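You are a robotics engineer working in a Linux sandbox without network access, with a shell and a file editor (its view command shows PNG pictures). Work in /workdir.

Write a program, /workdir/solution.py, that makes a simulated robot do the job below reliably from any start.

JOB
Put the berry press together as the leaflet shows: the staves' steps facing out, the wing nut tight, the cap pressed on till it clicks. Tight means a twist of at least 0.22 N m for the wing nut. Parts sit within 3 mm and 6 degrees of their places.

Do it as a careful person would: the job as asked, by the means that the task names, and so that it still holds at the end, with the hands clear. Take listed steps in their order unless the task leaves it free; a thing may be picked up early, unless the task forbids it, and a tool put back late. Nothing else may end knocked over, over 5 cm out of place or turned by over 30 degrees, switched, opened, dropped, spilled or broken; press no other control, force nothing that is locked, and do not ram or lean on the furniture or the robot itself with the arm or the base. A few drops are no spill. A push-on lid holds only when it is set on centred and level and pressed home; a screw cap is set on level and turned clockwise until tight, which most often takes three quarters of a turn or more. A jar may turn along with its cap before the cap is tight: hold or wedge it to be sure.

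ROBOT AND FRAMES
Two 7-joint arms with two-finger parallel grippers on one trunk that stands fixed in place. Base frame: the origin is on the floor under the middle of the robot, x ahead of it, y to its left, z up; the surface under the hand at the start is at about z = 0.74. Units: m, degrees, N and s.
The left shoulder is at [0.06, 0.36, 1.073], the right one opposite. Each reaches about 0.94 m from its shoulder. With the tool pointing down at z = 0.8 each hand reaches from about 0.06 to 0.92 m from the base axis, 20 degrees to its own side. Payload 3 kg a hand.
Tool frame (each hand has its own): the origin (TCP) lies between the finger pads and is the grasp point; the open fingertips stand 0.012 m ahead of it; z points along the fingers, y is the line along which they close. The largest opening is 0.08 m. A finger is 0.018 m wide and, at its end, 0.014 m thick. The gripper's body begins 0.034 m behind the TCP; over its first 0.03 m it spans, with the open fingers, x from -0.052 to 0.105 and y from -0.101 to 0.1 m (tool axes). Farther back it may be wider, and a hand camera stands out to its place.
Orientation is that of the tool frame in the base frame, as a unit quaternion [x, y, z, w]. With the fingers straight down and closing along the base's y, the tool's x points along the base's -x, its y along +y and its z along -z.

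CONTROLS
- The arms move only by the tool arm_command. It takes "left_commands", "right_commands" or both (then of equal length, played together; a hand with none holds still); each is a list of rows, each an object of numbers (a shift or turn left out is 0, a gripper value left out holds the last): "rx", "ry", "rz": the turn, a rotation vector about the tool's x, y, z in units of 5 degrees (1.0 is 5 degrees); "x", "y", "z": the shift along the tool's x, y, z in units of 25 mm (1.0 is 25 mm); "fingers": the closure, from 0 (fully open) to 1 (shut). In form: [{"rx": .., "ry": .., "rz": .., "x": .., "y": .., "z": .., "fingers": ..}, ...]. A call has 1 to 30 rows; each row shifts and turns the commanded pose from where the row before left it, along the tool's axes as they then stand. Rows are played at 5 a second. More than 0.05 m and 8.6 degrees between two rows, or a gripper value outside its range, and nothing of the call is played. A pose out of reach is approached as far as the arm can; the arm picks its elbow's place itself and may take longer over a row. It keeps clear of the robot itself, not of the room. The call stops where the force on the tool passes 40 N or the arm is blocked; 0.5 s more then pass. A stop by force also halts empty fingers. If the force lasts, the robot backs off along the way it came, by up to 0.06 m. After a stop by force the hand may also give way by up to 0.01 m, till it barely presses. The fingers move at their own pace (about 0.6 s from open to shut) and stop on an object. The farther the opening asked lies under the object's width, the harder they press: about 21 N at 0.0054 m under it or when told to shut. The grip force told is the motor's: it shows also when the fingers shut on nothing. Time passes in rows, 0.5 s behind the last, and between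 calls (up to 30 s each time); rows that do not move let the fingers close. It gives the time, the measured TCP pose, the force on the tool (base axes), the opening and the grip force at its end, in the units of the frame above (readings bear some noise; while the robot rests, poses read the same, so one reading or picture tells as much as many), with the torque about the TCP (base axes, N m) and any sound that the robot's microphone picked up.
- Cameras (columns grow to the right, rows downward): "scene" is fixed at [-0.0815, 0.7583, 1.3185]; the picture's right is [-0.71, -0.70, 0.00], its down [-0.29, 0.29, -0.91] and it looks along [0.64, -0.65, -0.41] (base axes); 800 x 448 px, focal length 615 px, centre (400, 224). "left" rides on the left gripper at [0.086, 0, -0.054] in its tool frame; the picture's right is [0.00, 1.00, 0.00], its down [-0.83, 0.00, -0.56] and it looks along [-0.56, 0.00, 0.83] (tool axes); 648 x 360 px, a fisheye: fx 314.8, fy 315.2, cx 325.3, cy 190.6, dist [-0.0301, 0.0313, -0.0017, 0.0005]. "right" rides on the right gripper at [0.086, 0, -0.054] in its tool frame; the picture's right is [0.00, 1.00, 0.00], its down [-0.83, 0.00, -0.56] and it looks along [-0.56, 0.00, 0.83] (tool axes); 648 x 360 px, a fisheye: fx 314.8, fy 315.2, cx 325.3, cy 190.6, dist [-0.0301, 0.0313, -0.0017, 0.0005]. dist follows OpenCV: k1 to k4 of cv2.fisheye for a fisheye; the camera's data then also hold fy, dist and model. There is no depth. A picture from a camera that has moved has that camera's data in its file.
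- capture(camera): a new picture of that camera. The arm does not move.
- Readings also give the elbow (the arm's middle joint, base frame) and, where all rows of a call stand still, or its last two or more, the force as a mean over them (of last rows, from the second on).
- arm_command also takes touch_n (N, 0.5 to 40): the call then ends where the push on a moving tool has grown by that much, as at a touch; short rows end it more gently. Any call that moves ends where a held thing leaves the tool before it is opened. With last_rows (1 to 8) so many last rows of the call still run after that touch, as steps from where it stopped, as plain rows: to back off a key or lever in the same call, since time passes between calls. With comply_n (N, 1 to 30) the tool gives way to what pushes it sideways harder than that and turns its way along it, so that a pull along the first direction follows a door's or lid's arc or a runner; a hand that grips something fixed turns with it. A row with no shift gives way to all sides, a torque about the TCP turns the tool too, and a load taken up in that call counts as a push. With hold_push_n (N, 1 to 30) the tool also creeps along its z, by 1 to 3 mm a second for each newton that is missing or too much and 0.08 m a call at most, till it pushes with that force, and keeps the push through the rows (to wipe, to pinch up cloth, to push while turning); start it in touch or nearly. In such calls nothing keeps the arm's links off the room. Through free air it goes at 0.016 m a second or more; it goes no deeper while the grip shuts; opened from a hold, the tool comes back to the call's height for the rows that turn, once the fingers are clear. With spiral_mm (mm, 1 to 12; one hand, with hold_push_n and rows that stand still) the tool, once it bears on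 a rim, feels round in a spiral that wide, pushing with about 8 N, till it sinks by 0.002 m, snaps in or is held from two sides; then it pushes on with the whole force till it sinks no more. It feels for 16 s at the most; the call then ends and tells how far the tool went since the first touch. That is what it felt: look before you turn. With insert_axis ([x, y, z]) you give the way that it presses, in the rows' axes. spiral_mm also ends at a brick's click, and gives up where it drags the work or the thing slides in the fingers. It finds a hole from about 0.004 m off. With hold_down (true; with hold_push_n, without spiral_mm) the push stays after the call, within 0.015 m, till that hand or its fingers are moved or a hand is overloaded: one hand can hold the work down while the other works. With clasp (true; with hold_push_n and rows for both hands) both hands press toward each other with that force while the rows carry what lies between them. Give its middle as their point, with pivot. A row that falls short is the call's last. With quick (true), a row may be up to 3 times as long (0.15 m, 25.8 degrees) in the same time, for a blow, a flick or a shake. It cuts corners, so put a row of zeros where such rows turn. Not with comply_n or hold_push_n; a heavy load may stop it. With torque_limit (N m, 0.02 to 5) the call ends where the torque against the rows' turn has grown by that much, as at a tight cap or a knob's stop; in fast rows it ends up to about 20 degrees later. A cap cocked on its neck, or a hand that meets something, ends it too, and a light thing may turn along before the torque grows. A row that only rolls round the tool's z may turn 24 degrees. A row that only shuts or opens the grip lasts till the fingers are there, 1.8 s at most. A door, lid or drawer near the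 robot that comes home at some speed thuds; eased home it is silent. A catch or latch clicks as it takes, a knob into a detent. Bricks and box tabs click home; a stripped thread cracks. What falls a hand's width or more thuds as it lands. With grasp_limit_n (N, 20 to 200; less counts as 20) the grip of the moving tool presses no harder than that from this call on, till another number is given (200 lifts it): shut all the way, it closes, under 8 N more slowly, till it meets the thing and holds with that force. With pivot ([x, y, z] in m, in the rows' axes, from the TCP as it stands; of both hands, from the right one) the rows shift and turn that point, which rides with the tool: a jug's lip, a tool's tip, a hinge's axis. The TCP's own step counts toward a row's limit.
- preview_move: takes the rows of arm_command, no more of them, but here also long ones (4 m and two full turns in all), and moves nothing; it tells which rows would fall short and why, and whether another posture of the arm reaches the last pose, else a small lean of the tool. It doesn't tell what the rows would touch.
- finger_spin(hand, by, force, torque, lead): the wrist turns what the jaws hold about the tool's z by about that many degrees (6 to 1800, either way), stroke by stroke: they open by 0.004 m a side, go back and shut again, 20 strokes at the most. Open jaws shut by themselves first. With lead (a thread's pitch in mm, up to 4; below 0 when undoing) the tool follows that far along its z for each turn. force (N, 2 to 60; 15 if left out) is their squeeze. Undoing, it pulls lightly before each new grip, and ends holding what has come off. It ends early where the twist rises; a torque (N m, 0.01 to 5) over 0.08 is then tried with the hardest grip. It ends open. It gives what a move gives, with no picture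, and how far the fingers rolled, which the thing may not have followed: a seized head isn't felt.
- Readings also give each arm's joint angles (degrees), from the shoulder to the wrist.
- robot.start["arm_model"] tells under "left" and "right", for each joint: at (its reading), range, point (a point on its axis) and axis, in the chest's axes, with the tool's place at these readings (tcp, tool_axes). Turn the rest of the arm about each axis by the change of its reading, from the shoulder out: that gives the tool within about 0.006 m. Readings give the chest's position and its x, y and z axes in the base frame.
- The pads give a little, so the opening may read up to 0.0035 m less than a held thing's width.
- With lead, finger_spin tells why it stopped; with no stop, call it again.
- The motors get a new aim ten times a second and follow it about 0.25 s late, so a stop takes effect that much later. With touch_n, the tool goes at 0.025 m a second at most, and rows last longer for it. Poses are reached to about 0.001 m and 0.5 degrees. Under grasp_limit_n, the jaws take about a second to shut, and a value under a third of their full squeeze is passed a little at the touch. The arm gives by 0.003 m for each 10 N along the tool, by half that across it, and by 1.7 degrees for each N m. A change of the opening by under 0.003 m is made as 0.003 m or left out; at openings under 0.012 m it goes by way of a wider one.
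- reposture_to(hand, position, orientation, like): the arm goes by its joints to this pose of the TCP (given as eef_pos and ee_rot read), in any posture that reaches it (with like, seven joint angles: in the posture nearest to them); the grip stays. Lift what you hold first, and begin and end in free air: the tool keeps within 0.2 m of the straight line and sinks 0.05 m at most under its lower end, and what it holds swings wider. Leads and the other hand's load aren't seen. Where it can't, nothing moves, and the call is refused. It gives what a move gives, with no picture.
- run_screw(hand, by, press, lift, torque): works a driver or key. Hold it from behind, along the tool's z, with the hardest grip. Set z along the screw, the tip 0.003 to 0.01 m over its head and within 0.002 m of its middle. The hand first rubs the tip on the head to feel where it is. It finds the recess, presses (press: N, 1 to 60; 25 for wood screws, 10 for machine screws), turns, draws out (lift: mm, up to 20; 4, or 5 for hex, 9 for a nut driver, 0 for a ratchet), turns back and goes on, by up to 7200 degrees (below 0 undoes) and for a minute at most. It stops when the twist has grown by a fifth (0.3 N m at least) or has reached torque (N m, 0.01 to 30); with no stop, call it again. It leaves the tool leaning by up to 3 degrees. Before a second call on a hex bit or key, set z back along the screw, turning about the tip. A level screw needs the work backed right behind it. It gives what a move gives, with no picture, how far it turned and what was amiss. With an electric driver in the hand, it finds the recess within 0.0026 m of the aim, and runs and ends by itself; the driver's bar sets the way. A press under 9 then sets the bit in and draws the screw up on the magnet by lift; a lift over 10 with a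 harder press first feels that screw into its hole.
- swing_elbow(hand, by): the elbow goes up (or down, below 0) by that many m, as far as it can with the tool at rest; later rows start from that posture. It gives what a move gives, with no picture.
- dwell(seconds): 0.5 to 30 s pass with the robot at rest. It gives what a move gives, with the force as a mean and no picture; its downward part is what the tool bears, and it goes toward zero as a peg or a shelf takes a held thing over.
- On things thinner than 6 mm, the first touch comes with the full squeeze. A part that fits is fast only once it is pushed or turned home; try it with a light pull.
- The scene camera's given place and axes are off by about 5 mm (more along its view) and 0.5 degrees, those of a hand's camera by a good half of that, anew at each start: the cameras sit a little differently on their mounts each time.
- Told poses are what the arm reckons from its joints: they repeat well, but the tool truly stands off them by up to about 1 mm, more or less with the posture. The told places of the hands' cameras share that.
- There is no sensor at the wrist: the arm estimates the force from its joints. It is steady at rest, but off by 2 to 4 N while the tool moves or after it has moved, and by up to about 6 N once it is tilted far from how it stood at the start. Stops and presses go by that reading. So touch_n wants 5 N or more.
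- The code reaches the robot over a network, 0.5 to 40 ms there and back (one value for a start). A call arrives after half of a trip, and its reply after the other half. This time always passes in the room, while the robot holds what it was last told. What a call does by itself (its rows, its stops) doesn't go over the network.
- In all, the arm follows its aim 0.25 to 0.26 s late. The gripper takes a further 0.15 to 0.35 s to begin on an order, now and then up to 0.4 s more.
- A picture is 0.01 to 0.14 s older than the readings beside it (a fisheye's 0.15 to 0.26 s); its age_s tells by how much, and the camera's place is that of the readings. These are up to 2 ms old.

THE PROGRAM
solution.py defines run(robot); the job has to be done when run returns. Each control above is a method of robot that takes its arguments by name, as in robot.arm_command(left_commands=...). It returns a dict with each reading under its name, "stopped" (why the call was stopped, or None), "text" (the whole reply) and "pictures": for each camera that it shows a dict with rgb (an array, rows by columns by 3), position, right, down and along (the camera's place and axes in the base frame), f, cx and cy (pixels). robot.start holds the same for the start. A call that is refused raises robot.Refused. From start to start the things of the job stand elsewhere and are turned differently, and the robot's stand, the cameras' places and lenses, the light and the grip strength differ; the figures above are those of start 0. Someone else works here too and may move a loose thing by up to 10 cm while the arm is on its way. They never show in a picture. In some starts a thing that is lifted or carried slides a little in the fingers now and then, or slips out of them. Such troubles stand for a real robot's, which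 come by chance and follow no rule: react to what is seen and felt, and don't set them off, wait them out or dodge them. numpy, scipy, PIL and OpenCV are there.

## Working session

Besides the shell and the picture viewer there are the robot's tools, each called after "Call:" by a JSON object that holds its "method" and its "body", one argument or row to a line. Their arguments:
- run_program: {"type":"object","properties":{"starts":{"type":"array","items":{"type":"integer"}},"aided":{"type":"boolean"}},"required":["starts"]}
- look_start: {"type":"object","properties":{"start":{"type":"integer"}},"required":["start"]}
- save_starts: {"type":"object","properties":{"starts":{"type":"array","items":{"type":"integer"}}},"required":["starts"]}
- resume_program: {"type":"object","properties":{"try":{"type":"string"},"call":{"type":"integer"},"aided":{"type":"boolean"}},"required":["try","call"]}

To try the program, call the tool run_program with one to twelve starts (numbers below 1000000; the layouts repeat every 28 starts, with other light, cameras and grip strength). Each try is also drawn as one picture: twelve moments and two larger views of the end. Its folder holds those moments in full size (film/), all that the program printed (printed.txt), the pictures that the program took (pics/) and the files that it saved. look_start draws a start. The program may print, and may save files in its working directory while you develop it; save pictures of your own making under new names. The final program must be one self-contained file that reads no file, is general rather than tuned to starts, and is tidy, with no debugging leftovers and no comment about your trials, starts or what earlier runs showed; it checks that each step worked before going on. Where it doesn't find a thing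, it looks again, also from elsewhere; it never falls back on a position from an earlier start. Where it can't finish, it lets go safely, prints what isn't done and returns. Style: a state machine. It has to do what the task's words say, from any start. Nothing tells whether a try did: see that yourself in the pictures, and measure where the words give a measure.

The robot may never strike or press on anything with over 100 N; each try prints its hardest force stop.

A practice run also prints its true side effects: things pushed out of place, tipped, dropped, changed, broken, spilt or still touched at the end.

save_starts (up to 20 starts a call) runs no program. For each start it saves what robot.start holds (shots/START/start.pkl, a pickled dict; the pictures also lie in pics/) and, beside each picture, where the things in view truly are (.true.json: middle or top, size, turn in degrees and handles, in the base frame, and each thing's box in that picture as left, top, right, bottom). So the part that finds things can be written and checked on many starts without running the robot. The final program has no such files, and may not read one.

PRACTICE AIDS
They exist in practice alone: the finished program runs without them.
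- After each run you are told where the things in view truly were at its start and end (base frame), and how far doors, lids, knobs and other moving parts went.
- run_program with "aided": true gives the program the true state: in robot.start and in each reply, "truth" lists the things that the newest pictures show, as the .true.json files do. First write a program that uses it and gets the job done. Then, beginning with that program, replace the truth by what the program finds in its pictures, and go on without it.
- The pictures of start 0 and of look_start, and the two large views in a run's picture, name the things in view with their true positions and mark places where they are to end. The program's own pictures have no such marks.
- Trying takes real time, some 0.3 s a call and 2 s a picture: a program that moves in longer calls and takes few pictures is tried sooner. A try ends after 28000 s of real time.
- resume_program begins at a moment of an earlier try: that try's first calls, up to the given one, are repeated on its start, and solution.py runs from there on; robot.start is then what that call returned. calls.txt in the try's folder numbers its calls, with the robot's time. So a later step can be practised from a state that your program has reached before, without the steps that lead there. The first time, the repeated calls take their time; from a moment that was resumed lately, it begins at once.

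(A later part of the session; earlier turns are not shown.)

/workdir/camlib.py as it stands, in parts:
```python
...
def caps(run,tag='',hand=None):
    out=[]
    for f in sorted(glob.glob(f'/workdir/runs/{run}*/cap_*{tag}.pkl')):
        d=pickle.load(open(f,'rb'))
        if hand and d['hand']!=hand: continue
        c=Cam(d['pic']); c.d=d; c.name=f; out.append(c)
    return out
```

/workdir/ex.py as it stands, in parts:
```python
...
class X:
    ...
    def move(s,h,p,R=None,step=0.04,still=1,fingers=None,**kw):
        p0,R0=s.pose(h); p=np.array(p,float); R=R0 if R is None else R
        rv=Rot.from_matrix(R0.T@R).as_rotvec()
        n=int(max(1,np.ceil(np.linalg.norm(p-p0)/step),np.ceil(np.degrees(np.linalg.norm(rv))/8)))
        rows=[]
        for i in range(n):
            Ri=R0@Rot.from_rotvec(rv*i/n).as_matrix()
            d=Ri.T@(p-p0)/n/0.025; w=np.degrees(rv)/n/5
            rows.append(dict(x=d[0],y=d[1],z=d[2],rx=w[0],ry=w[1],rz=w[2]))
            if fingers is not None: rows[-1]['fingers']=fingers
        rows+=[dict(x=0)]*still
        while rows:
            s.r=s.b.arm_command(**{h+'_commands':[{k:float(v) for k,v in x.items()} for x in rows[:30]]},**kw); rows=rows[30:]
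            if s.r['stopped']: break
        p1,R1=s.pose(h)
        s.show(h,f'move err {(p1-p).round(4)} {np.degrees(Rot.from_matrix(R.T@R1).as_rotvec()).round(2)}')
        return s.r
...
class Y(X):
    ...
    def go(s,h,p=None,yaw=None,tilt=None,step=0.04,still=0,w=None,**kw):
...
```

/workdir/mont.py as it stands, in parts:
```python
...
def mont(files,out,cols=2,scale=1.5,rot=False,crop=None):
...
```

Call:
{"method": "run_program", "body": {
  "starts": [0]
}}

```text
start 0: the program ran to its end; ended at 215 s after 160 calls; force stops 2, the hardest at 55 N; side effects: none; picture: runs/007_start0/film.png
truly, at the start (base frame, m): socket ring middle [0.56, -0.305, 0.752], turned -166.0 degrees; oak stave middle [0.667, 0.504, 0.787], turned -9.0 degrees; oak stave middle [0.522, 0.37, 0.787], turned 137.0 degrees; oak stave middle [0.607, 0.316, 0.787], turned -87.0 degrees; oak stave middle [0.44, 0.362, 0.787], turned 178.0 degrees; oak stave middle [0.762, 0.141, 0.787], turned 115.0 degrees; oak stave middle [0.82, 0.226, 0.787], turned -51.0 degrees; oak stave middle [0.558, 0.087, 0.787], turned -135.0 degrees; oak stave middle [0.833, 0.298, 0.787], turned 135.0 degrees; top hoop middle [0.756, -0.132, 0.749], turned -64.0 degrees; pressing plate middle [0.616, 0.23, 0.766], turned -90.0 degrees; spacer block middle [0.483, 0.221, 0.752], turned -73.0 degrees; spacer block middle [0.621, 0.408, 0.752], turned 150.0 degrees; thrust washer middle [0.772, -0.328, 0.744], turned -21.0 degrees; wing nut middle [0.826, -0.42, 0.75], turned -157.0 degrees; spindle cap middle [0.53, -0.018, 0.749], turned -145.0 degrees
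truly, at the end (base frame, m): socket ring middle [0.56, -0.305, 0.752], turned -166.0 degrees; oak stave middle [0.667, 0.504, 0.787], turned -9.0 degrees; oak stave middle [0.522, 0.37, 0.787], turned 137.0 degrees; oak stave middle [0.607, 0.316, 0.787], turned -87.0 degrees; oak stave middle [0.44, 0.362, 0.787], turned 178.0 degrees; oak stave middle [0.825, 0.173, 0.745], turned 4.0 degrees; oak stave middle [0.82, 0.226, 0.787], turned -51.0 degrees; oak stave middle [0.558, 0.087, 0.788], turned -135.0 degrees; oak stave middle [0.833, 0.298, 0.788], turned 135.0 degrees; top hoop middle [0.756, -0.132, 0.749], turned -64.0 degrees; pressing plate middle [0.616, 0.23, 0.766], turned -90.0 degrees; spacer block middle [0.483, 0.221, 0.752], turned -73.0 degrees; spacer block middle [0.621, 0.408, 0.752], turned 150.0 degrees; thrust washer middle [0.772, -0.328, 0.744], turned -21.0 degrees; wing nut middle [0.826, -0.42, 0.75], turned -157.0 degrees; spindle cap middle [0.53, -0.018, 0.749], turned -145.0 degrees
5.8 None [0.3371 0.5063 1.1132] F [1.5, -0.4, -1.2] T [0.15, 0.16, -0.07] op 0.0 15.0 J [109.0, 51.2, -148.7, 148.7, 27.9, 84.0, -207.9] {'hardest press of base, trunk or arm so far': '51 N', 'stops so far': '6, the hardest at 55 N'}
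go err [-330.8   16.6  212.7] [ -6.04  -0.93 -36.54] 197.1 None [0.3369 0.5202 1.2427] F [1.6, -1.5, -0.4] T [0.37, 0.07, -0.17] op 0.0 14.3 J [105.9, 46.3, -154.7, 128.3, 21.6, 99.7, -206.3] {'hardest press of base, trunk or arm so far': '51 N', 'stops so far': '6, the hardest at 55 N'}
go err [-46.  148.9 251. ] [ -5.36   2.6  -36.81] 200.9 None [0.6739 0.1593 1.281 ] F [1.0, -1.2, -0.3] T [0.29, 0.03, 0.06] op 0.0 15.3 J [56.7, 34.0, -69.2, 58.6, 38.8, 105.1, -185.6] {'hardest press of base, trunk or arm so far': '51 N', 'stops so far': '6, the hardest at 55 N'}
go err [-46.1 134.8 258.4] [ -5.26   2.56 -36.81] 203.0 None [0.6738 0.1452 1.1574] F [0.2, -0.2, 0.3] T [0.21, 0.06, 0.11] op 0.0 15.0 J [71.1, 33.2, -72.3, 84.0, 37.3, 85.6, -189.4] {'hardest press of base, trunk or arm so far': '51 N', 'stops so far': '6, the hardest at 55 N'}
cap 47 s2 [0.7598 0.1384 1.2122] [-0.5575 -0.0031 -0.8302] 0.234
go err [-46.1 134.8 273. ] [ -5.26   2.56 -36.81] 205.1 None [0.6738 0.1452 1.1565] F [0.6, -0.8, 0.6] T [0.3, 0.09, 0.1] op 0.0 14.9 J [71.1, 33.2, -72.2, 84.2, 37.3, 85.5, -189.4] {'hardest press of base, trunk or arm so far': '51 N', 'stops so far': '6, the hardest at 55 N'}
cap 48 s3 [0.7599 0.1383 1.2111] [-0.5577 -0.0036 -0.8301] 0.229
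rows 206.8 None [0.6738 0.1452 1.1565] F [0.5, -0.7, 0.6] T [0.28, 0.07, 0.11] op 0.0458 0.1 J [71.1, 33.2, -72.2, 84.2, 37.3, 85.5, -189.4] {'hardest press of base, trunk or arm so far': '51 N', 'stops so far': '6, the hardest at 55 N'}
cap 49 s4 [0.7599 0.1383 1.2111] [-0.5577 -0.0036 -0.8301] 0.246
go err [-46.5 146.7 272.5] [ -5.26   2.56 -36.81] 208.1 None [0.6734 0.1571 1.2725] F [1.0, -1.0, 0.7] T [0.21, 0.19, 0.15] op 0.0458 0.1 J [58.5, 33.3, -69.3, 61.3, 37.8, 103.2, -185.7] {'hardest press of base, trunk or arm so far': '51 N', 'stops so far': '6, the hardest at 55 N'}
go err [-50.3  79.4 274.7] [ 18.18   1.84 -32.57] 215.3 None [0.5697 0.1294 1.2747] F [1.7, -0.6, 0.4] T [0.28, 0.0, -0.12] op 0.0458 0.1 J [74.5, 45.7, -102.6, 74.2, 65.6, 128.6, 32.2] {'hardest press of base, trunk or arm so far': '51 N', 'stops so far': '6, the hardest at 55 N'}
cap 50 end [0.5204 0.1005 1.3585] [ 0.1983  0.044  -0.9792] 0.25
cap 51 end [-0.0815  0.7583  1.3185] [ 0.6393 -0.65   -0.4108] 0.114
```

```bash
cd /workdir; grep -v ^cap runs/007_start0/printed.txt | head -40 | cut -c1-330; python3 -c "
from camlib import *; from mont import *
C=caps('007')[:12]
mont([c.rgb for c in C],'pics/a.png',3,0.8)
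"
```

```text
go err [-0.6  1.2 -0.1] [0.23 0.   0.11] 1.3 None [0.4494 0.4012 1.1499] F [1.6, -2.7, 1.2] T [0.43, 0.05, -0.05] op 0.08 0.0 J [-0.8, -30.2, -4.4, 136.8, -2.2, 73.5, -4.1] {}
go err [-0.1  0.5 -0.5] [ 0.23  0.03 -0.29] 6.8 None [ 0.5721 -0.3578  1.01  ] F [0.5, -0.3, -0.2] T [0.03, 0.08, -0.05] op 0.04 0.1 J [13.1, -1.9, -12.9, 130.4, -0.3, 51.5, -194.2] {}
go err [  1.3   1.  158.8] [ -0.48 -33.94  -0.26] 11.1 stopped in row 3 (right hand): the arm was blocked (forearm on something outside); the commanded pose is now the measured one [ 0.5735 -0.3573  0.9793] F [0.1, -0.5, 1.3] T [0.06, 0.03, 0.0] op 0.04 0.0 J [91.6, -47.1, -85.9, 132.1, -56.7, 60.0, -155.9] {'the right forearm l
go err [-47.3  -6.8 145.3] [ -0.47 -33.86  -1.01] 16.8 stopped in row 10 (right hand): the arm was blocked (forearm on something outside); the commanded pose is now the measured one [ 0.5249 -0.3651  0.9058] F [-0.3, 0.2, 1.9] T [-0.05, 0.04, -0.05] op 0.04 0.0 J [88.1, -46.6, -92.5, 142.5, -65.8, 50.6, -151.9] {'the right forea
rows 18.5 None [ 0.5247 -0.3649  0.9057] F [-0.4, -0.5, 1.3] T [0.05, -0.02, -0.01] op 0.0 16.7 J [88.0, -46.6, -92.4, 142.5, -65.8, 50.6, -151.9] {'the right forearm leant on something, up to 39 N': '', 'hardest press of base, trunk or arm so far': '49 N', 'stops so far': 2}
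go err [-59.2  -5.5  67.6] [ -0.48 -33.88  -1.64] 21.1 stopped in row 4 (right hand): the arm was blocked (forearm on something outside); the commanded pose is now the measured one [ 0.513  -0.3638  0.8876] F [-0.8, -0.3, 0.9] T [0.01, -0.09, 0.08] op 0.0 16.3 J [88.4, -46.0, -94.9, 144.5, -68.7, 48.1, -150.5] {'the right forear
go err [-58.5  -7.  -92.9] [ -0.44 -33.88  -1.75] 22.6 stopped in row 2 (right hand): the arm was blocked (forearm on something outside); the commanded pose is now the measured one [ 0.5137 -0.3653  0.8871] F [-0.3, -0.8, 1.8] T [0.15, -0.01, -0.04] op 0.0 16.8 J [88.8, -42.3, -95.6, 144.8, -65.9, 45.1, -152.1] {'the right forea
go err [ -46.1    0.3 -121.4] [ -6.77 -32.44  -6.92] 27.6 None [ 0.6203 -0.0042  0.8586] F [-0.7, -0.2, 0.4] T [0.03, -0.09, 0.02] op 0.0 16.6 J [163.7, -61.5, -114.1, 97.1, -72.7, 70.7, -111.7] {'hardest press of base, trunk or arm so far': '51 N', 'stops so far': 4}
go err [-72.8  -8.5   1.1] [ -6.51 -32.57  -6.58] 30.6 stopped in row 7 (right hand): the force on the tool changed by as much as was asked; the commanded pose now lies on the row's line, as far along as the tool got [ 0.5936 -0.013   0.8166] F [0.1, 0.3, 4.4] T [0.33, 0.03, -0.08] op 0.0 16.4 J [162.0, -62.7, -116.1, 103.0, -76
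go err [-77.5  -6.7   1.7] [ -4.37 -32.83  -5.67] 31.9 None [ 0.6009 -0.0112  0.8122] F [0.2, 0.9, 16.4] T [1.29, 0.37, -0.1] op 0.0 17.1 J [161.4, -64.2, -116.2, 102.0, -76.6, 64.7, -108.1] {'hardest press of base, trunk or arm so far': '51 N', 'stops so far': 4}
go err [-79.1  -6.   19.3] [ -3.27 -32.74  -5.27] 33.3 stopped in row 4 (right hand): the force on the tool changed by as much as was asked; the commanded pose now lies on the row's line, as far along as the tool got [ 0.5993 -0.0105  0.8108] F [-0.6, 0.0, 0.2] T [0.04, -0.02, -0.11] op 0.0 16.3 J [160.7, -64.5, -116.0, 102.7, -
 34.3 None [ 0.5997 -0.011   0.8111] F [-1.2, -0.5, 0.1] T [0.07, -0.06, -0.1] op 0.0 16.6 J [160.9, -64.4, -116.0, 102.6, -77.0, 63.9, -107.8] {'hardest press of base, trunk or arm so far': '51 N', 'stops so far': 4}
rows 36.5 None [ 0.5997 -0.011   0.8111] F [-1.2, -0.5, 0.3] T [0.06, -0.09, -0.11] op 0.034 0.0 J [160.9, -64.4, -116.0, 102.6, -77.0, 63.9, -107.7] {'hardest press of base, trunk or arm so far': '51 N', 'stops so far': 4}
go err [-67.9  -4.3  -3.1] [ -3.6  -32.73  -5.4 ] 37.4 None [ 0.6105 -0.0088  0.8269] F [-0.1, -1.4, 1.5] T [0.19, -0.03, -0.07] op 0.034 0.0 J [161.1, -64.0, -115.0, 100.7, -75.6, 65.5, -109.5] {'hardest press of base, trunk or arm so far': '51 N', 'stops so far': 4}
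go err [-65.4  -4.9   5.3] [ -3.6  -32.73  -5.4 ] 38.1 None [ 0.598  -0.0094  0.8353] F [-0.7, 0.0, 1.6] T [0.07, -0.1, 0.03] op 0.034 0.1 J [159.8, -62.6, -113.8, 103.4, -75.3, 65.5, -108.2] {'hardest press of base, trunk or arm so far': '51 N', 'stops so far': 4}
go err [ 15.6  12.3 -39.1] [ -3.49 -32.85  -5.35] 39.6 None [0.679  0.0078 0.9609] F [-0.4, -0.4, 1.2] T [0.13, -0.11, 0.01] op 0.034 0.0 J [163.7, -78.8, -89.2, 81.2, -87.7, 93.7, -119.1] {'hardest press of base, trunk or arm so far': '51 N', 'stops so far': 4}
go err [ 178.7  354.8 -138.6] [-10.81  -9.04 176.69] 40.3 None [0.6787 0.0048 0.9614] F [0.4, 0.0, 0.6] T [0.01, 0.08, -0.03] op 0.034 0.0 J [163.8, -78.4, -89.5, 81.0, -87.6, 94.4, -118.2] {'hardest press of base, trunk or arm so far': '51 N', 'stops so far': 4}
go err [-0.5  6.   3.5] [ 1.42 -1.18  3.14] 44.4 None [0.7622 0.1466 1.0035] F [-8.3, 17.0, 10.4] T [-0.98, 0.38, -1.92] op 0.0481 0.0 J [-17.2, 50.6, 53.9, 71.2, -38.0, 76.7, -34.1] {'hardest press of base, trunk or arm so far': '51 N', 'stops so far': 4}
go err [  1.5   6.8 106.8] [ 3.06 -1.81  3.71] 46.3 stopped in row 3 (left hand): the force on the tool passed its limit at 40 N (the readings are from after the stop) (hand on the other arm); the commanded pose is now the measured one [0.7642 0.1474 0.9668] F [2.4, 0.6, 0.0] T [0.3, 0.32, -0.04] op 0.0481 0.1 J [-25.8, 74.4, 83
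go err [-2.7  1.7  1.2] [ 2.42 -1.54  3.14] 52.1 None [0.76   0.1423 0.8352] F [0.8, -1.0, 1.2] T [0.26, 0.18, 0.1] op 0.0481 0.2 J [-26.1, 82.4, 76.5, 73.4, -75.8, 78.8, -23.3] {'hardest press of base, trunk or arm so far': '51 N', 'stops so far': '5, the hardest at 40 N'}
rows 53.6 None [0.76   0.1423 0.8353] F [0.9, -1.1, 1.1] T [0.27, 0.19, 0.11] op 0.0336 21.4 J [-26.1, 82.4, 76.5, 73.4, -75.8, 78.8, -23.3] {'hardest press of base, trunk or arm so far': '51 N', 'stops so far': '5, the hardest at 40 N'}
go err [0.2 4.5 1. ] [ 2.58 -1.5   3.14] 54.9 None [0.7629 0.1451 0.901 ] F [0.1, -0.5, -1.2] T [0.2, -0.03, 0.0] op 0.0336 20.8 J [-26.6, 78.0, 80.1, 72.8, -72.6, 83.8, -24.0] {'hardest press of base, trunk or arm so far': '51 N', 'stops so far': '5, the hardest at 40 N'}
go err [ 3.6 10.8  0.7] [ 2.58 -1.5   3.14] 56.2 None [0.7663 0.1514 1.0307] F [0.5, -0.6, -0.2] T [0.17, 0.03, 0.0] op 0.0338 21.1 J [-23.9, 70.0, 86.0, 64.3, -67.3, 94.8, -27.3] {'hardest press of base, trunk or arm so far': '51 N', 'stops so far': '5, the hardest at 40 N'}
go err [ 1.4 15.4  5.2] [ 1.46 -2.76  3.32] 57.5 None [0.6821 0.1205 1.0352] F [2.3, 1.1, 1.9] T [0.11, 0.05, 0.1] op 0.0338 20.9 J [-35.4, 69.7, 93.2, 88.0, -67.0, 92.4, -39.3] {'hardest press of base, trunk or arm so far': '51 N', 'stops so far': '5, the hardest at 40 N'}
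go err [  3.9  12.1 105.7] [ 0.57 -6.25  3.  ] 58.6 stopped in row 3 (left hand): the force on the tool passed its limit at 55 N (the readings are from after the stop) (hand on the other arm); the commanded pose is now the measured one [0.6846 0.1172 1.0047] F [1.5, -0.9, -0.8] T [0.25, 0.19, -0.02] op 0.0338 20.7 J [-37.5, 73.4
go err [  4.4  12.2 118.5] [ 0.32 -6.81  2.84] 60.1 stopped in row 5 (left hand): the force on the tool changed by as much as was asked (hand on the other arm); the commanded pose now lies on the row's line, as far along as the tool got [0.6851 0.1173 1.002 ] F [0.6, 0.0, 1.7] T [0.14, 0.03, -0.04] op 0.0338 21.1 J [-37.8, 73.5,
rows 61.9 None [0.685  0.1175 1.0021] F [0.7, -0.5, 0.9] T [0.15, 0.06, -0.04] op 0.0458 0.2 J [-37.8, 73.5, 92.2, 91.9, -69.2, 86.2, -38.3] {'heard': 'thud', 'hardest press of base, trunk or arm so far': '51 N', 'stops so far': '6, the hardest at 55 N'}
go err [ 3.7 11.9  0.8] [ 0.32 -6.97  2.84] 62.6 None [0.6844 0.117  1.0008] F [1.6, -0.1, 2.7] T [0.01, 0.16, 0.0] op 0.0458 0.1 J [-37.9, 73.6, 92.1, 92.1, -69.2, 86.0, -38.2] {'hardest press of base, trunk or arm so far': '51 N', 'stops so far': '6, the hardest at 55 N'}
go err [38.1 21.8  1.3] [ 5.58  3.07 41.63] 65.7 None [0.5968 0.1084 1.0013] F [2.4, -0.7, 0.5] T [0.35, 0.25, 0.07] op 0.0488 0.0 J [-47.8, 62.1, 91.0, 111.3, -59.8, 75.9, 64.2] {'hardest press of base, trunk or arm so far': '51 N', 'stops so far': '6, the hardest at 55 N'}
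go err [36.8  5.9  2.6] [ 5.79  3.16 41.51] 67.8 None [0.5955 0.0925 0.8626] F [1.8, 0.6, 0.9] T [0.26, 0.19, -0.03] op 0.0488 0.1 J [-43.9, 83.2, 84.8, 112.4, -82.8, 76.9, 70.8] {'hardest press of base, trunk or arm so far': '51 N', 'stops so far': '6, the hardest at 55 N'}
go err [36.8  5.9 28.7] [ 5.79  3.16 41.51] 68.6 None [0.5955 0.0925 0.8627] F [1.8, 0.6, 0.9] T [0.26, 0.19, -0.04] op 0.0488 0.1 J [-43.9, 83.2, 84.8, 112.4, -82.8, 76.9, 70.8] {'hardest press of base, trunk or arm so far': '51 N', 'stops so far': '6, the hardest at 55 N'}
rows 70.5 None [0.5955 0.0925 0.8627] F [1.8, 0.6, 1.0] T [0.27, 0.21, -0.02] op 0.0 14.7 J [-43.9, 83.2, 84.8, 112.4, -82.8, 76.9, 70.8] {'hardest press of base, trunk or arm so far': '51 N', 'stops so far': '6, the hardest at 55 N'}
go err [37.3 13.8 28. ] [ 5.84  3.05 41.51] 71.8 None [0.596  0.1004 0.928 ] F [1.6, 0.2, -1.9] T [0.13, 0.11, -0.1] op 0.0 14.3 J [-45.6, 79.4, 90.9, 112.6, -76.9, 81.0, 69.8] {'hardest press of base, trunk or arm so far': '51 N', 'stops so far': '6, the hardest at 55 N'}
go err [ 37.6  21.9 -26.3] [ 5.69  3.12 41.51] 72.9 None [0.5963 0.1085 1.0037] F [0.7, -0.7, 0.1] T [0.25, 0.06, 0.01] op 0.0 14.5 J [-46.5, 76.1, 98.2, 110.3, -71.0, 87.1, 68.5] {'hardest press of base, trunk or arm so far': '51 N', 'stops so far': '6, the hardest at 55 N'}
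go err [-26.4  53.8 -25.5] [ 6.65  0.46 -0.34] 73.6 None [0.5988 0.1034 1.0045] F [0.8, -1.0, -0.4] T [0.3, 0.01, 0.03] op 0.0 14.4 J [-45.7, 76.3, 98.2, 109.5, -71.1, 87.0, 65.5] {'hardest press of base, trunk or arm so far': '51 N', 'stops so far': '6, the hardest at 55 N'}
go err [-28.5  40.2 -14.7] [6.65 0.46 0.11] 74.9 None [0.5967 0.0898 0.8843] F [0.7, -0.8, 1.1] T [0.31, 0.19, 0.07] op 0.0 14.1 J [-43.8, 82.3, 86.9, 112.0, -81.0, 78.3, 67.2] {'hardest press of base, trunk or arm so far': '51 N', 'stops so far': '6, the hardest at 55 N'}
go err [-28.3  40.4  -0.1] [6.54 0.57 0.11] 77.0 None [0.5969 0.09   0.8834] F [0.5, -0.5, 1.9] T [0.33, 0.14, 0.03] op 0.0 14.3 J [-43.8, 82.3, 86.8, 112.0, -81.0, 78.3, 67.2] {'hardest press of base, trunk or arm so far': '51 N', 'stops so far': '6, the hardest at 55 N'}
rows 78.7 None [0.5969 0.0901 0.8834] F [0.5, -0.4, 1.9] T [0.31, 0.13, 0.03] op 0.0458 0.0 J [-43.8, 82.3, 86.8, 112.0, -81.0, 78.3, 67.2] {'hardest press of base, trunk or arm so far': '51 N', 'stops so far': '6, the hardest at 55 N'}
go err [-26.9  52.8  -0.3] [6.65 0.46 0.11] 79.8 None [0.5983 0.1024 0.9997] F [2.1, -1.7, -0.7] T [0.32, 0.15, 0.01] op 0.0458 0.0 J [-45.6, 76.7, 97.8, 109.8, -71.6, 86.8, 65.3] {'hardest press of base, trunk or arm so far': '51 N', 'stops so far': '6, the hardest at 55 N'}
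go err [-27.6  52.5 -22.4] [-4.55  4.84  0.03] 86.1 None [0.7931 0.2781 0.9776] F [1.0, -2.0, 0.7] T [0.34, 0.07, 0.12] op 0.0488 0.0 J [-37.8, 82.6, 95.2, 69.8, -78.9, 94.2, -197.8] {'hardest press of base, trunk or arm so far': '51 N', 'stops so far': '6, the hardest at 55 N'}
```

View /workdir/pics/a.png

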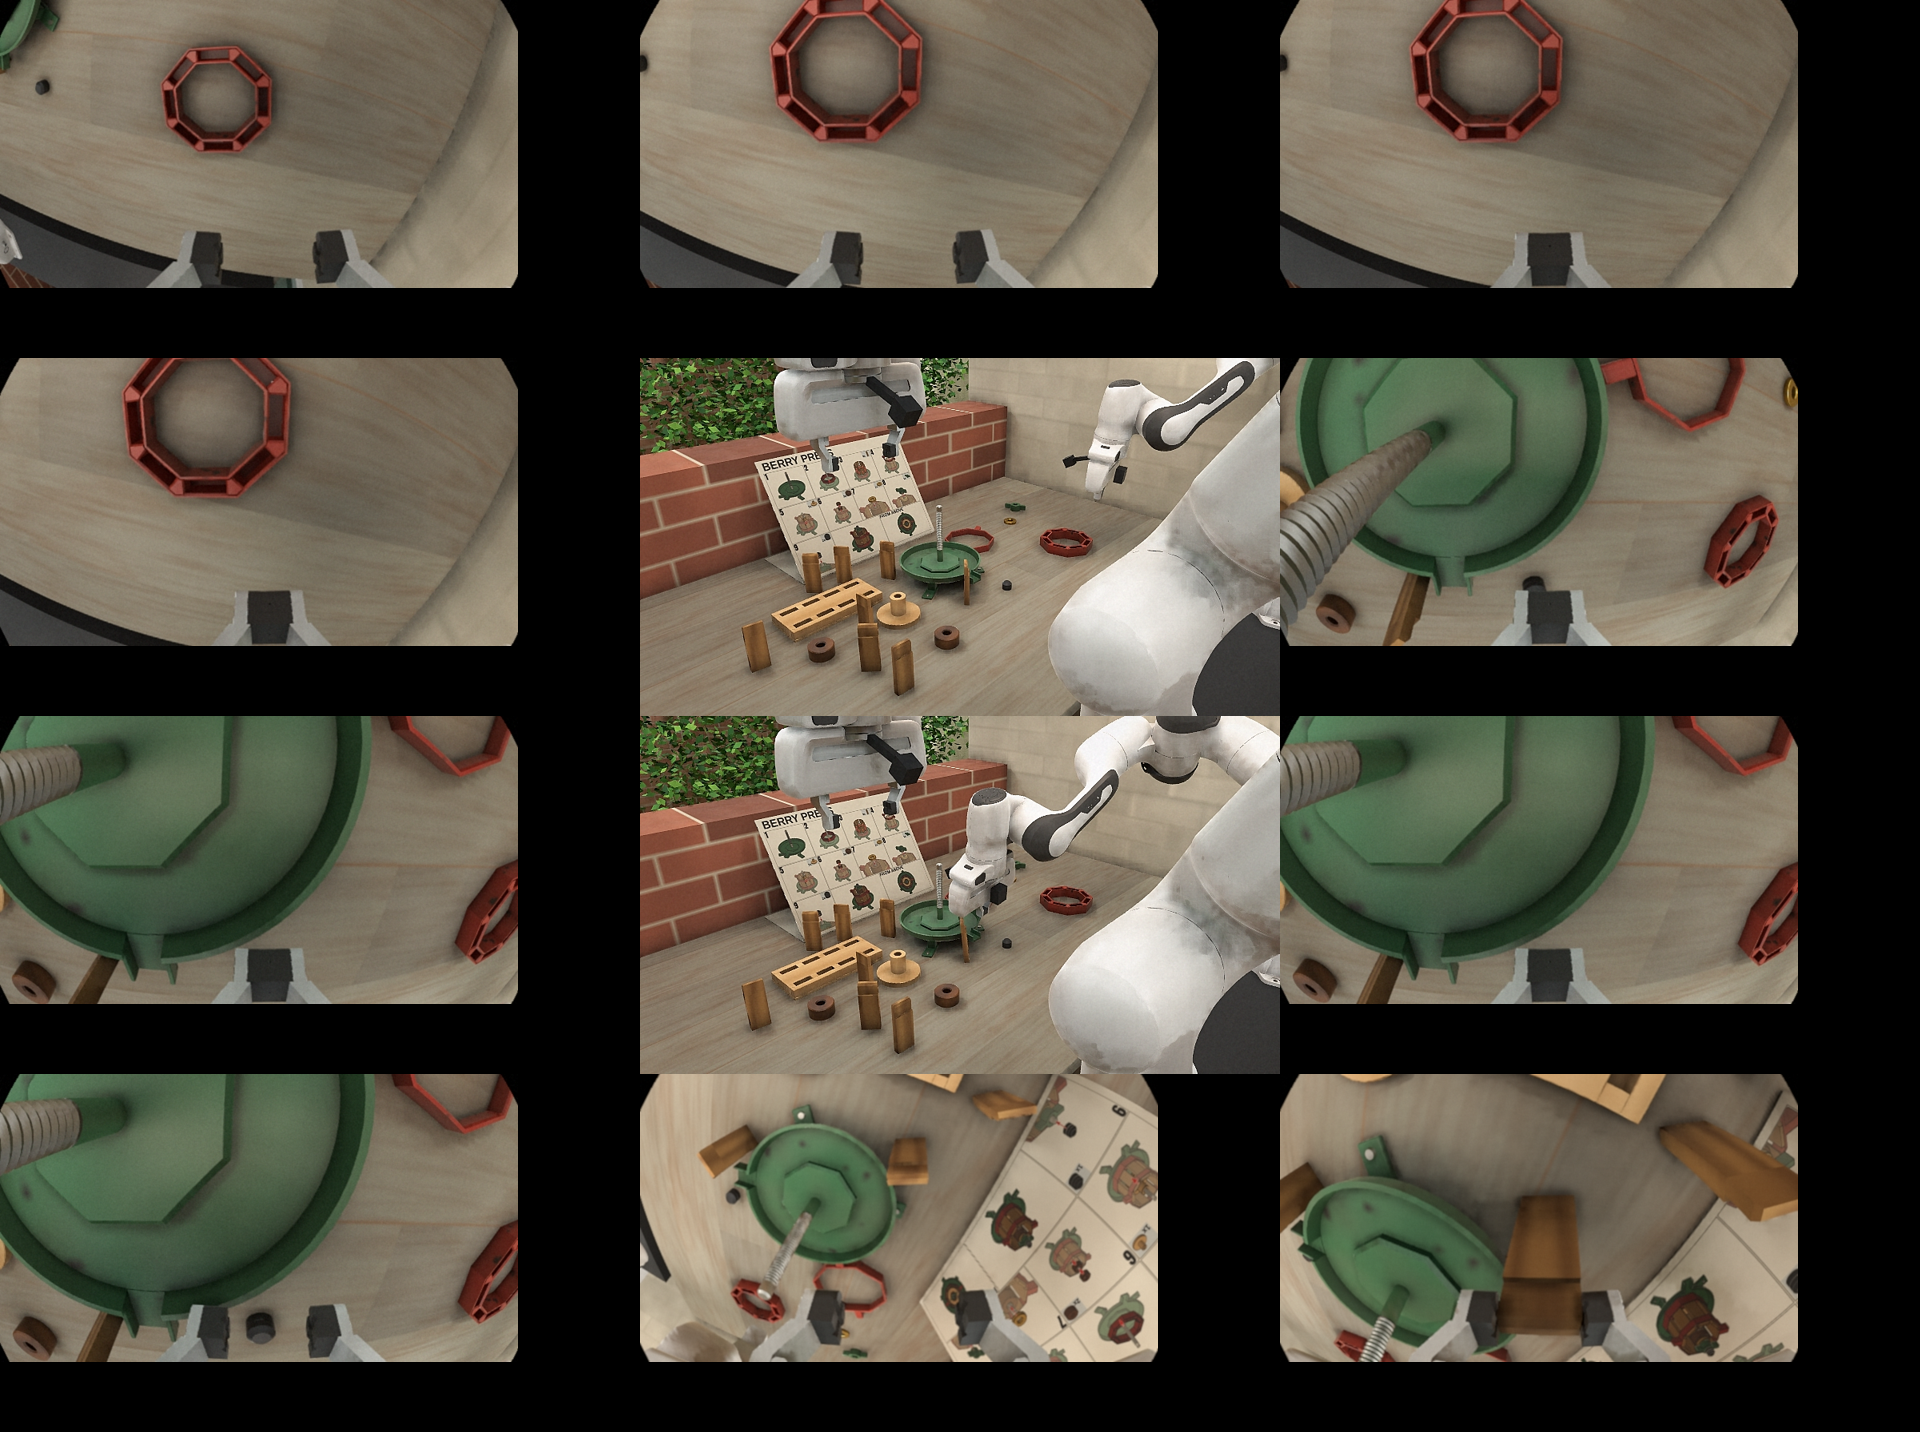

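```bash
cd /workdir; cat > solution.py <<'E'
import sys; sys.path.insert(0,'/workdir')
from ex import *
def run(robot):
    x=Y(robot); h='left'
    x.go('right',[0.4,-0.4,1.2])
    x.go(h,[0.68,0.05,1.1])
    for yaw in [20,40,50,60,70,80,60,30,0,-60,-120,-160,-180,-190,-200,-210,-220,-200,-180,-120,-60,0]:
        print('YAW',yaw,end=' '); x.go(h,yaw=yaw,still=2)
    for yaw in [0,-45,-90,-135,-165]:
        x.go(h,yaw=yaw,tilt=0)
        for tilt in (40,-40):
            print('YAW',yaw,tilt,end=' '); x.go(h,tilt=tilt,still=2)
    x.go(h,tilt=0); x.go(h,yaw=0)
    for p in [(0.8,0.3,1.1),(0.85,0.3,1.05),(0.4,0.2,1.05),(0.5,-0.15,1.1),(0.6,0.5,1.1),(0.68,0.05,1.1)]:
        print('P',p,end=' '); x.go(h,p,still=2)
    print(x.r['text'])
    r=robot.swing_elbow(hand=h,by=-0.05); print(r['text'])
    x.r=r; x.go(h,yaw=-30,still=10)
    print(robot.preview_move(left_commands=[dict(x=-16)])['text'])
    print(robot.preview_move(left_commands=[dict(rz=-30)])['text'])
E
sed -i "s/s.r=s.b.arm_command(\*\*{h+'_commands':\[{k:float(v) for k,v in x.items()} for x in rows\[:30\]\]},\*\*kw); rows=rows\[30:\]/s.r=s.b.arm_command(**{h+'_commands':[{k:float(v) for k,v in x.items()} for x in rows[:30]]},**kw); rows=rows[30:]\n            if s.r['stopped'] and 'as was asked' not in s.r['stopped']: s.show(h); raise SystemExit/" ex.py
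```

```text
(no output)
```

Call:
{"method": "run_program", "body": {
  "starts": [0],
  "aided": true
}}

```text
start 0: the program ran to its end; ended at 104 s after 51 calls; force stops 0; side effects: none; picture: runs/008_start0/film.png
truly, at the start (base frame, m): socket ring middle [0.56, -0.305, 0.752], turned -166.0 degrees; oak stave middle [0.667, 0.504, 0.787], turned -9.0 degrees; oak stave middle [0.522, 0.37, 0.787], turned 137.0 degrees; oak stave middle [0.607, 0.316, 0.787], turned -87.0 degrees; oak stave middle [0.44, 0.362, 0.787], turned 178.0 degrees; oak stave middle [0.762, 0.141, 0.787], turned 115.0 degrees; oak stave middle [0.82, 0.226, 0.787], turned -51.0 degrees; oak stave middle [0.558, 0.087, 0.787], turned -135.0 degrees; oak stave middle [0.833, 0.298, 0.787], turned 135.0 degrees; top hoop middle [0.756, -0.132, 0.749], turned -64.0 degrees; pressing plate middle [0.616, 0.23, 0.766], turned -90.0 degrees; spacer block middle [0.483, 0.221, 0.752], turned -73.0 degrees; spacer block middle [0.621, 0.408, 0.752], turned 150.0 degrees; thrust washer middle [0.772, -0.328, 0.744], turned -21.0 degrees; wing nut middle [0.826, -0.42, 0.75], turned -157.0 degrees; spindle cap middle [0.53, -0.018, 0.749], turned -145.0 degrees
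truly, at the end (base frame, m): socket ring middle [0.56, -0.305, 0.752], turned -166.0 degrees; oak stave middle [0.667, 0.504, 0.787], turned -9.0 degrees; oak stave middle [0.522, 0.37, 0.787], turned 137.0 degrees; oak stave middle [0.607, 0.316, 0.787], turned -87.0 degrees; oak stave middle [0.44, 0.362, 0.787], turned 178.0 degrees; oak stave middle [0.762, 0.141, 0.787], turned 115.0 degrees; oak stave middle [0.82, 0.226, 0.787], turned -51.0 degrees; oak stave middle [0.558, 0.087, 0.787], turned -135.0 degrees; oak stave middle [0.833, 0.298, 0.787], turned 135.0 degrees; top hoop middle [0.756, -0.132, 0.749], turned -64.0 degrees; pressing plate middle [0.616, 0.23, 0.766], turned -90.0 degrees; spacer block middle [0.483, 0.221, 0.752], turned -73.0 degrees; spacer block middle [0.621, 0.408, 0.752], turned 150.0 degrees; thrust washer middle [0.772, -0.328, 0.744], turned -21.0 degrees; wing nut middle [0.826, -0.42, 0.75], turned -157.0 degrees; spindle cap middle [0.53, -0.018, 0.749], turned -145.0 degrees
 1.1) go err [  9.4   0.  -59.4] [  2.08 -21.67   0.23] 91.7 None [ 0.5094 -0.15    1.0406] F [1.6, 0.1, 0.3] T [0.19, 0.15, 0.12] op 0.08 0.1 J [-77.1, -29.6, 121.6, 105.2, 13.8, 43.1, 42.6] {}
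P (0.6, 0.5, 1.1) go err [ 10.7  -0.8 -45.1] [  2.08 -21.67   0.35] 96.1 None [0.6107 0.4992 1.0549] F [0.4, -0.8, 0.6] T [0.26, 0.01, 0.02] op 0.08 0.1 J [-35.2, -3.8, 20.0, 131.9, 16.6, 32.1, -27.8] {}
P (0.68, 0.05, 1.1) go err [ 0.  -0.3  0. ] [  2.08 -21.67   0.23] 99.4 None [0.68   0.0497 1.1   ] F [0.3, -0.9, 0.1] T [0.26, 0.18, -0.02] op 0.08 0.1 J [-10.5, 19.3, 43.2, 100.6, -29.5, 48.1, 45.3] {}
clock: 99.4
left_eef_pos: [0.68, 0.0497, 1.1]
left_ee_rot: [0.002, 0.982, -0.018, 0.188]
left_wrist_force: [0.3, -0.9, 0.1]
left_mean force: [0.36, -0.59, -0.06]
left_torque: [0.26, 0.18, -0.02]
left_opening: 0.08
left_grasp_force: 0.1
left_joint angles: [-10.5, 19.3, 43.2, 100.6, -29.5, 48.1, 45.3]
left_elbow: [0.2289, 0.3339, 1.3509]
right_eef_pos: [0.4011, -0.399, 1.1998]
right_ee_rot: [0.0, 1.0, 0.0, 0.0]
right_wrist_force: [0.3, 0.6, 0.3]
right_mean force: [0.27, 0.44, 0.31]
right_torque: [-0.05, 0.0, -0.01]
right_opening: 0.08
right_grasp_force: 0.0
right_joint angles: [7.2, -39.9, -9.9, 135.8, -6.4, 83.7, 0.3]
right_elbow: [-0.078, -0.3919, 1.3669]
left joints allow a turn about the tool's z of: [270.0, -80.0]
chest position: [-0.0001, 0.0002, 1.0731]
chest axes: [[1.0, -0.0001, 0.0], [0.0001, 1.0, 0.0], [0.0, 0.0, 1.0]]
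clock: 100.9
left_eef_pos: [0.6799, 0.0497, 1.1002]
left_ee_rot: [0.002, 0.982, -0.018, 0.189]
left_wrist_force: [1.3, -0.6, 1.0]
left_torque: [0.26, 0.35, 0.0]
left_opening: 0.08
left_grasp_force: 0.0
left_joint angles: [-32.5, 39.0, 76.8, 98.0, -57.3, 61.4, 58.8]
left_elbow: [0.283, 0.407, 1.3069]
right_eef_pos: [0.4012, -0.3989, 1.1998]
right_ee_rot: [0.0, 1.0, 0.0, 0.0]
right_wrist_force: [0.3, 1.0, 0.4]
right_torque: [-0.06, 0.01, 0.03]
right_opening: 0.08
right_grasp_force: 0.1
right_joint angles: [7.2, -39.9, -9.9, 135.8, -6.4, 83.7, 0.3]
right_elbow: [-0.078, -0.3919, 1.3669]
chest position: [-0.0001, 0.0002, 1.0731]
chest axes: [[1.0, 0.0001, 0.0], [-0.0001, 1.0, 0.0], [0.0, 0.0, 1.0]]
go err [-0.5 -0.2 -0.1] [ -8.91 -19.45   0.08] 104.2 None [0.6795 0.0498 1.0999] F [1.5, -0.4, 1.2] T [0.22, 0.21, 0.13] op 0.08 0.1 J [-33.3, 42.2, 79.8, 97.5, -60.4, 64.2, 30.0] {}
left hand would fall short: row 1 (row 1: the arm is stretched; short by 0.254 m and 0.0 degrees; no clear posture reaches the last pose from here)
every row is in reach
```

```bash
cd /workdir; cat runs/008_start0/printed.txt | sed -e 's/None.*op 0.08 0.[0-9]//' | cut -c1-400
```

```text
go err [0.6 1.1 0.2] [0. 0. 0.] 2.9  J [7.3, -40.0, -10.0, 135.8, -6.5, 83.8, 0.3] {}
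go err [-0.6 -0.2  0.3] [-0.11  0.11  0.  ] 5.2  J [14.2, 27.0, 16.3, 77.8, -7.6, 76.4, 30.7] {}
YAW 20 go err [ 0.1  0.2 -0.4] [-0.13  0.09 -0.04] 6.7  J [16.3, 26.7, 13.5, 78.0, -6.2, 76.2, 49.9] {}
YAW 40 go err [ 0.  -0.1  0.1] [-0.15  0.07  0.01] 8.2  J [18.5, 26.4, 10.6, 77.9, -4.8, 76.2, 69.2] {}
YAW 50 go err [0.2 0.4 0. ] [-0.05  0.1  -0.05] 9.5  J [19.5, 26.3, 9.2, 78.0, -4.1, 76.1, 78.8] {}
YAW 60 go err [-0.2  0.  -0.1] [-0.1  -0.06 -0.  ] 10.8  J [20.6, 26.2, 7.8, 78.0, -3.5, 76.1, 88.5] {}
YAW 70 go err [-0.1  0.2 -0.1] [-0.07  0.09  0.2 ] 12.1  J [21.6, 26.2, 6.4, 78.1, -2.8, 76.0, 97.9] {}
YAW 80 go err [-0.2  0.1 -0.1] [-0.07  0.09  0.14] 13.4  J [22.7, 26.1, 5.0, 78.1, -2.2, 76.0, 107.7] {}
YAW 60 go err [-0.3 -0.1  0.1] [-0.06  0.1  -0.  ] 14.9  J [20.8, 26.2, 7.6, 78.0, -3.3, 76.1, 88.4] {}
YAW 30 go err [ 0.  -0.3  0.2] [-0.14  0.08 -0.13] 16.6  J [18.0, 26.5, 11.3, 77.8, -5.1, 76.3, 59.5] {}
YAW 0 go err [0.5 0.1 0.2] [-0.11  0.23  0.  ] 18.3  J [15.1, 26.9, 15.2, 77.6, -7.0, 76.6, 30.3] {}
YAW -60 go err [ 0.1 -0.6  0.1] [-0.14  0.21  0.26] 20.8  J [9.3, 27.8, 23.0, 77.6, -11.0, 76.9, -27.7] {}
YAW -120 go err [0.1 0.5 0. ] [ 0.26  0.02 -0.  ] 23.3  J [3.3, 29.3, 31.2, 77.6, -15.1, 77.5, -85.5] {}
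YAW -160 go err [-0.2 -0.6 -0.3] [ 0.32  0.17 -0.17] 25.2  J [-2.2, 31.3, 39.4, 77.4, -20.0, 78.3, -122.6] {}
YAW -180 go err [ 0.2 -0.3 -0.3] [ 0.11 -0.11  0.11] 26.7  J [-4.2, 32.3, 42.4, 77.2, -21.6, 78.8, -142.2] {}
YAW -190 go err [ 0.6 -0.4  0.2] [-0.01 -0.11  0.21] 28.0  J [-5.1, 32.8, 43.9, 77.0, -22.5, 79.0, -151.8] {}
YAW -200 go err [-0.4 -0.5 -0.2] [0.   0.   0.17] 29.3  J [-6.1, 33.1, 45.4, 77.4, -23.4, 79.0, -161.2] {}
YAW -210 go err [-0.2 -0.6  0.1] [0.03 0.11 0.02] 30.6  J [-7.1, 33.6, 46.9, 77.3, -24.3, 79.2, -170.6] {}
YAW -220 go err [ 0.  -0.2 -0.1] [ 0.15  0.07 -0.01] 31.9  J [-8.0, 34.2, 48.4, 77.3, -25.4, 79.4, -180.2] {}
YAW -200 go err [ 0.1 -0.2  0.1] [0.   0.   0.04] 33.4  J [-5.9, 33.0, 45.0, 77.3, -23.2, 78.9, -161.2] {}
YAW -180 go err [ 0.  -0.2  0. ] [ 0.   -0.11  0.11] 34.9  J [-3.8, 32.0, 41.8, 77.4, -21.1, 78.6, -142.4] {}
YAW -120 go err [ 0.1 -0.3  0.2] [-0.02  0.26  0.16] 37.5  J [2.7, 29.3, 32.1, 77.7, -15.7, 77.3, -85.2] {}
YAW -60 go err [-0.1  0.   0.1] [0.16 0.04 0.  ] 40.0  J [9.2, 27.7, 23.0, 77.9, -10.7, 76.6, -27.6] {}
YAW 0 go err [-0.1 -0.1  0.2] [ 0.23  0.   -0.11] 42.5  J [15.6, 26.5, 14.4, 78.2, -6.4, 75.9, 30.1] {}
go err [-0.1 -0.1  0.2] [ 0.23  0.   -0.11] 43.2  J [15.6, 26.5, 14.4, 78.2, -6.4, 75.9, 30.1] {}
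YAW 0 40 go err [-0.3 -0.3  0.7] [ -0.08 -19.61   0.22] 44.5  J [19.2, 55.5, 15.3, 27.0, -2.8, 116.4, 28.9] {}
YAW 0 -40 go err [ 0.  -0.5 -0.1] [ -0.19 -19.33  -0.18] 47.7  J [24.1, 10.8, 2.6, 112.8, -90.3, 23.1, 104.4] {}
go err [-0.5 -0.3 -0.3] [-13.95 -13.8    0.01] 49.9  J [8.4, 16.7, 22.3, 98.6, -20.6, 50.1, -5.0] {}
YAW -45 40 go err [-0.6 -0.1 -0.2] [-10.75 -16.89  -8.47] 51.7  J [27.2, 53.1, 15.1, 32.6, -29.4, 115.7, -10.0] {}
YAW -45 -40 go err [-0.6 -0.4  0.2] [-10.13 -16.66   9.21] 54.8  J [-13.9, 16.8, 40.0, 124.3, -10.6, -14.2, -20.2] {}
go err [-0.4  0.1  0.3] [-21.68  -2.12   0.57] 57.0  J [-18.2, 22.2, 52.7, 100.2, -35.0, 49.9, -42.0] {}
YAW -90 40 go err [-0.7 -0.4 -0.2] [-16.51  -2.19 -13.73] 58.9  J [13.1, 35.9, 36.5, 73.8, -59.4, 95.8, -30.8] {}
YAW -90 -40 go err [-0.3 -0.3 -0.3] [-16.24  -2.24  14.24] 61.8  J [-46.2, 41.8, 78.5, 112.5, -14.4, 23.8, -71.2] {}
go err [-0.4  0.1  0.6] [-16.84  13.86   0.48] 63.9  J [-24.8, 26.7, 61.8, 99.6, -41.8, 52.7, -83.4] {}
YAW -135 40 go err [-0.8 -0.2  0.1] [-13.04  13.84 -10.4 ] 65.8  J [-2.5, 22.1, 45.4, 102.3, -79.6, 67.3, -51.7] {}
YAW -135 -40 go err [-0.3 -0.3 -0.2] [-12.79  14.    11.27] 68.7  J [-30.8, 46.6, 71.8, 85.3, -15.4, 68.3, -106.4] {}
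go err [-0.6  0.4 -0.5] [-7.56 20.29  0.37] 70.6  J [-27.4, 29.4, 66.0, 99.3, -45.5, 54.6, -111.6] {}
YAW -165 40 go err [-0.4 -0.2  0. ] [-6.1  20.13 -4.74] 72.5  J [-14.7, 16.5, 49.6, 112.2, -94.3, 43.4, -64.5] {}
YAW -165 -40 go err [-0.6 -0.3 -0.3] [-5.54 20.42  5.15] 75.4  J [-11.4, 50.9, 62.1, 60.0, -23.5, 96.4, -128.3] {}
go err [-0.3 -0.2  0. ] [-7.31 20.2   0.25] 77.1  J [-25.4, 27.9, 63.2, 99.1, -43.2, 53.9, -112.6] {}
go err [-0.3  0.4 -0.2] [  2.19 -21.79   0.23] 81.9  J [-7.4, 18.1, 39.4, 101.0, -27.4, 47.2, 44.1] {}
P (0.8, 0.3, 1.1) go err [-6.2 -0.3 35.3] [  2.08 -21.67   0.23] 84.2  J [-25.0, 24.3, 36.0, 87.8, -18.2, 51.1, 14.5] {}
P (0.85, 0.3, 1.05) go err [ 8.9 -1.3 57.5] [  2.08 -21.67   0.23] 85.5  J [-16.6, 39.2, 31.7, 68.3, -23.4, 56.2, 14.6] {}
P (0.4, 0.2, 1.05) go err [  38.7   -1.5 -105. ] [  2.08 -21.67   0.23] 88.8  J [-10.6, -19.3, 41.7, 165.3, 19.0, 10.1, 13.3] {}
P (0.5, -0.15, 1.1) go err [  9.4   0.  -59.4] [  2.08 -21.67   0.23] 91.7  J [-77.1, -29.6, 121.6, 105.2, 13.8, 43.1, 42.6] {}
P (0.6, 0.5, 1.1) go err [ 10.7  -0.8 -45.1] [  2.08 -21.67   0.35] 96.1  J [-35.2, -3.8, 20.0, 131.9, 16.6, 32.1, -27.8] {}
P (0.68, 0.05, 1.1) go err [ 0.  -0.3  0. ] [  2.08 -21.67   0.23] 99.4  J [-10.5, 19.3, 43.2, 100.6, -29.5, 48.1, 45.3] {}
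clock: 99.4
left_eef_pos: [0.68, 0.0497, 1.1]
left_ee_rot: [0.002, 0.982, -0.018, 0.188]
left_wrist_force: [0.3, -0.9, 0.1]
left_mean force: [0.36, -0.59, -0.06]
left_torque: [0.26, 0.18, -0.02]
left_opening: 0.08
left_grasp_force: 0.1
left_joint angles: [-10.5, 19.3, 43.2, 100.6, -29.5, 48.1, 45.3]
left_elbow: [0.2289, 0.3339, 1.3509]
right_eef_pos: [0.4011, -0.399, 1.1998]
right_ee_rot: [0.0, 1.0, 0.0, 0.0]
right_wrist_force: [0.3, 0.6, 0.3]
right_mean force: [0.27, 0.44, 0.31]
right_torque: [-0.05, 0.0, -0.01]
right_opening: 0.08
right_grasp_force: 0.0
right_joint angles: [7.2, -39.9, -9.9, 135.8, -6.4, 83.7, 0.3]
right_elbow: [-0.078, -0.3919, 1.3669]
left joints allow a turn about the tool's z of: [270.0, -80.0]
chest position: [-0.0001, 0.0002, 1.0731]
chest axes: [[1.0, -0.0001, 0.0], [0.0001, 1.0, 0.0], [0.0, 0.0, 1.0]]
clock: 100.9
left_eef_pos: [0.6799, 0.0497, 1.1002]
left_ee_rot: [0.002, 0.982, -0.018, 0.189]
left_wrist_force: [1.3, -0.6, 1.0]
left_torque: [0.26, 0.35, 0.0]
left_opening: 0.08
left_grasp_force: 0.0
left_joint angles: [-32.5, 39.0, 76.8, 98.0, -57.3, 61.4, 58.8]
left_elbow: [0.283, 0.407, 1.3069]
right_eef_pos: [0.4012, -0.3989, 1.1998]
right_ee_rot: [0.0, 1.0, 0.0, 0.0]
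right_wrist_force: [0.3, 1.0, 0.4]
right_torque: [-0.06, 0.01, 0.03]
right_opening: 0.08
right_grasp_force: 0.1
right_joint angles: [7.2, -39.9, -9.9, 135.8, -6.4, 83.7, 0.3]
right_elbow: [-0.078, -0.3919, 1.3669]
chest position: [-0.0001, 0.0002, 1.0731]
chest axes: [[1.0, 0.0001, 0.0], [-0.0001, 1.0, 0.0], [0.0, 0.0, 1.0]]
go err [-0.5 -0.2 -0.1] [ -8.91 -19.45   0.08] 104.2  J [-33.3, 42.2, 79.8, 97.5, -60.4, 64.2, 30.0] {}
left hand would fall short: row 1 (row 1: the arm is stretched; short by 0.254 m and 0.0 degrees; no clear posture reaches the last pose from here)
every row is in reach
```

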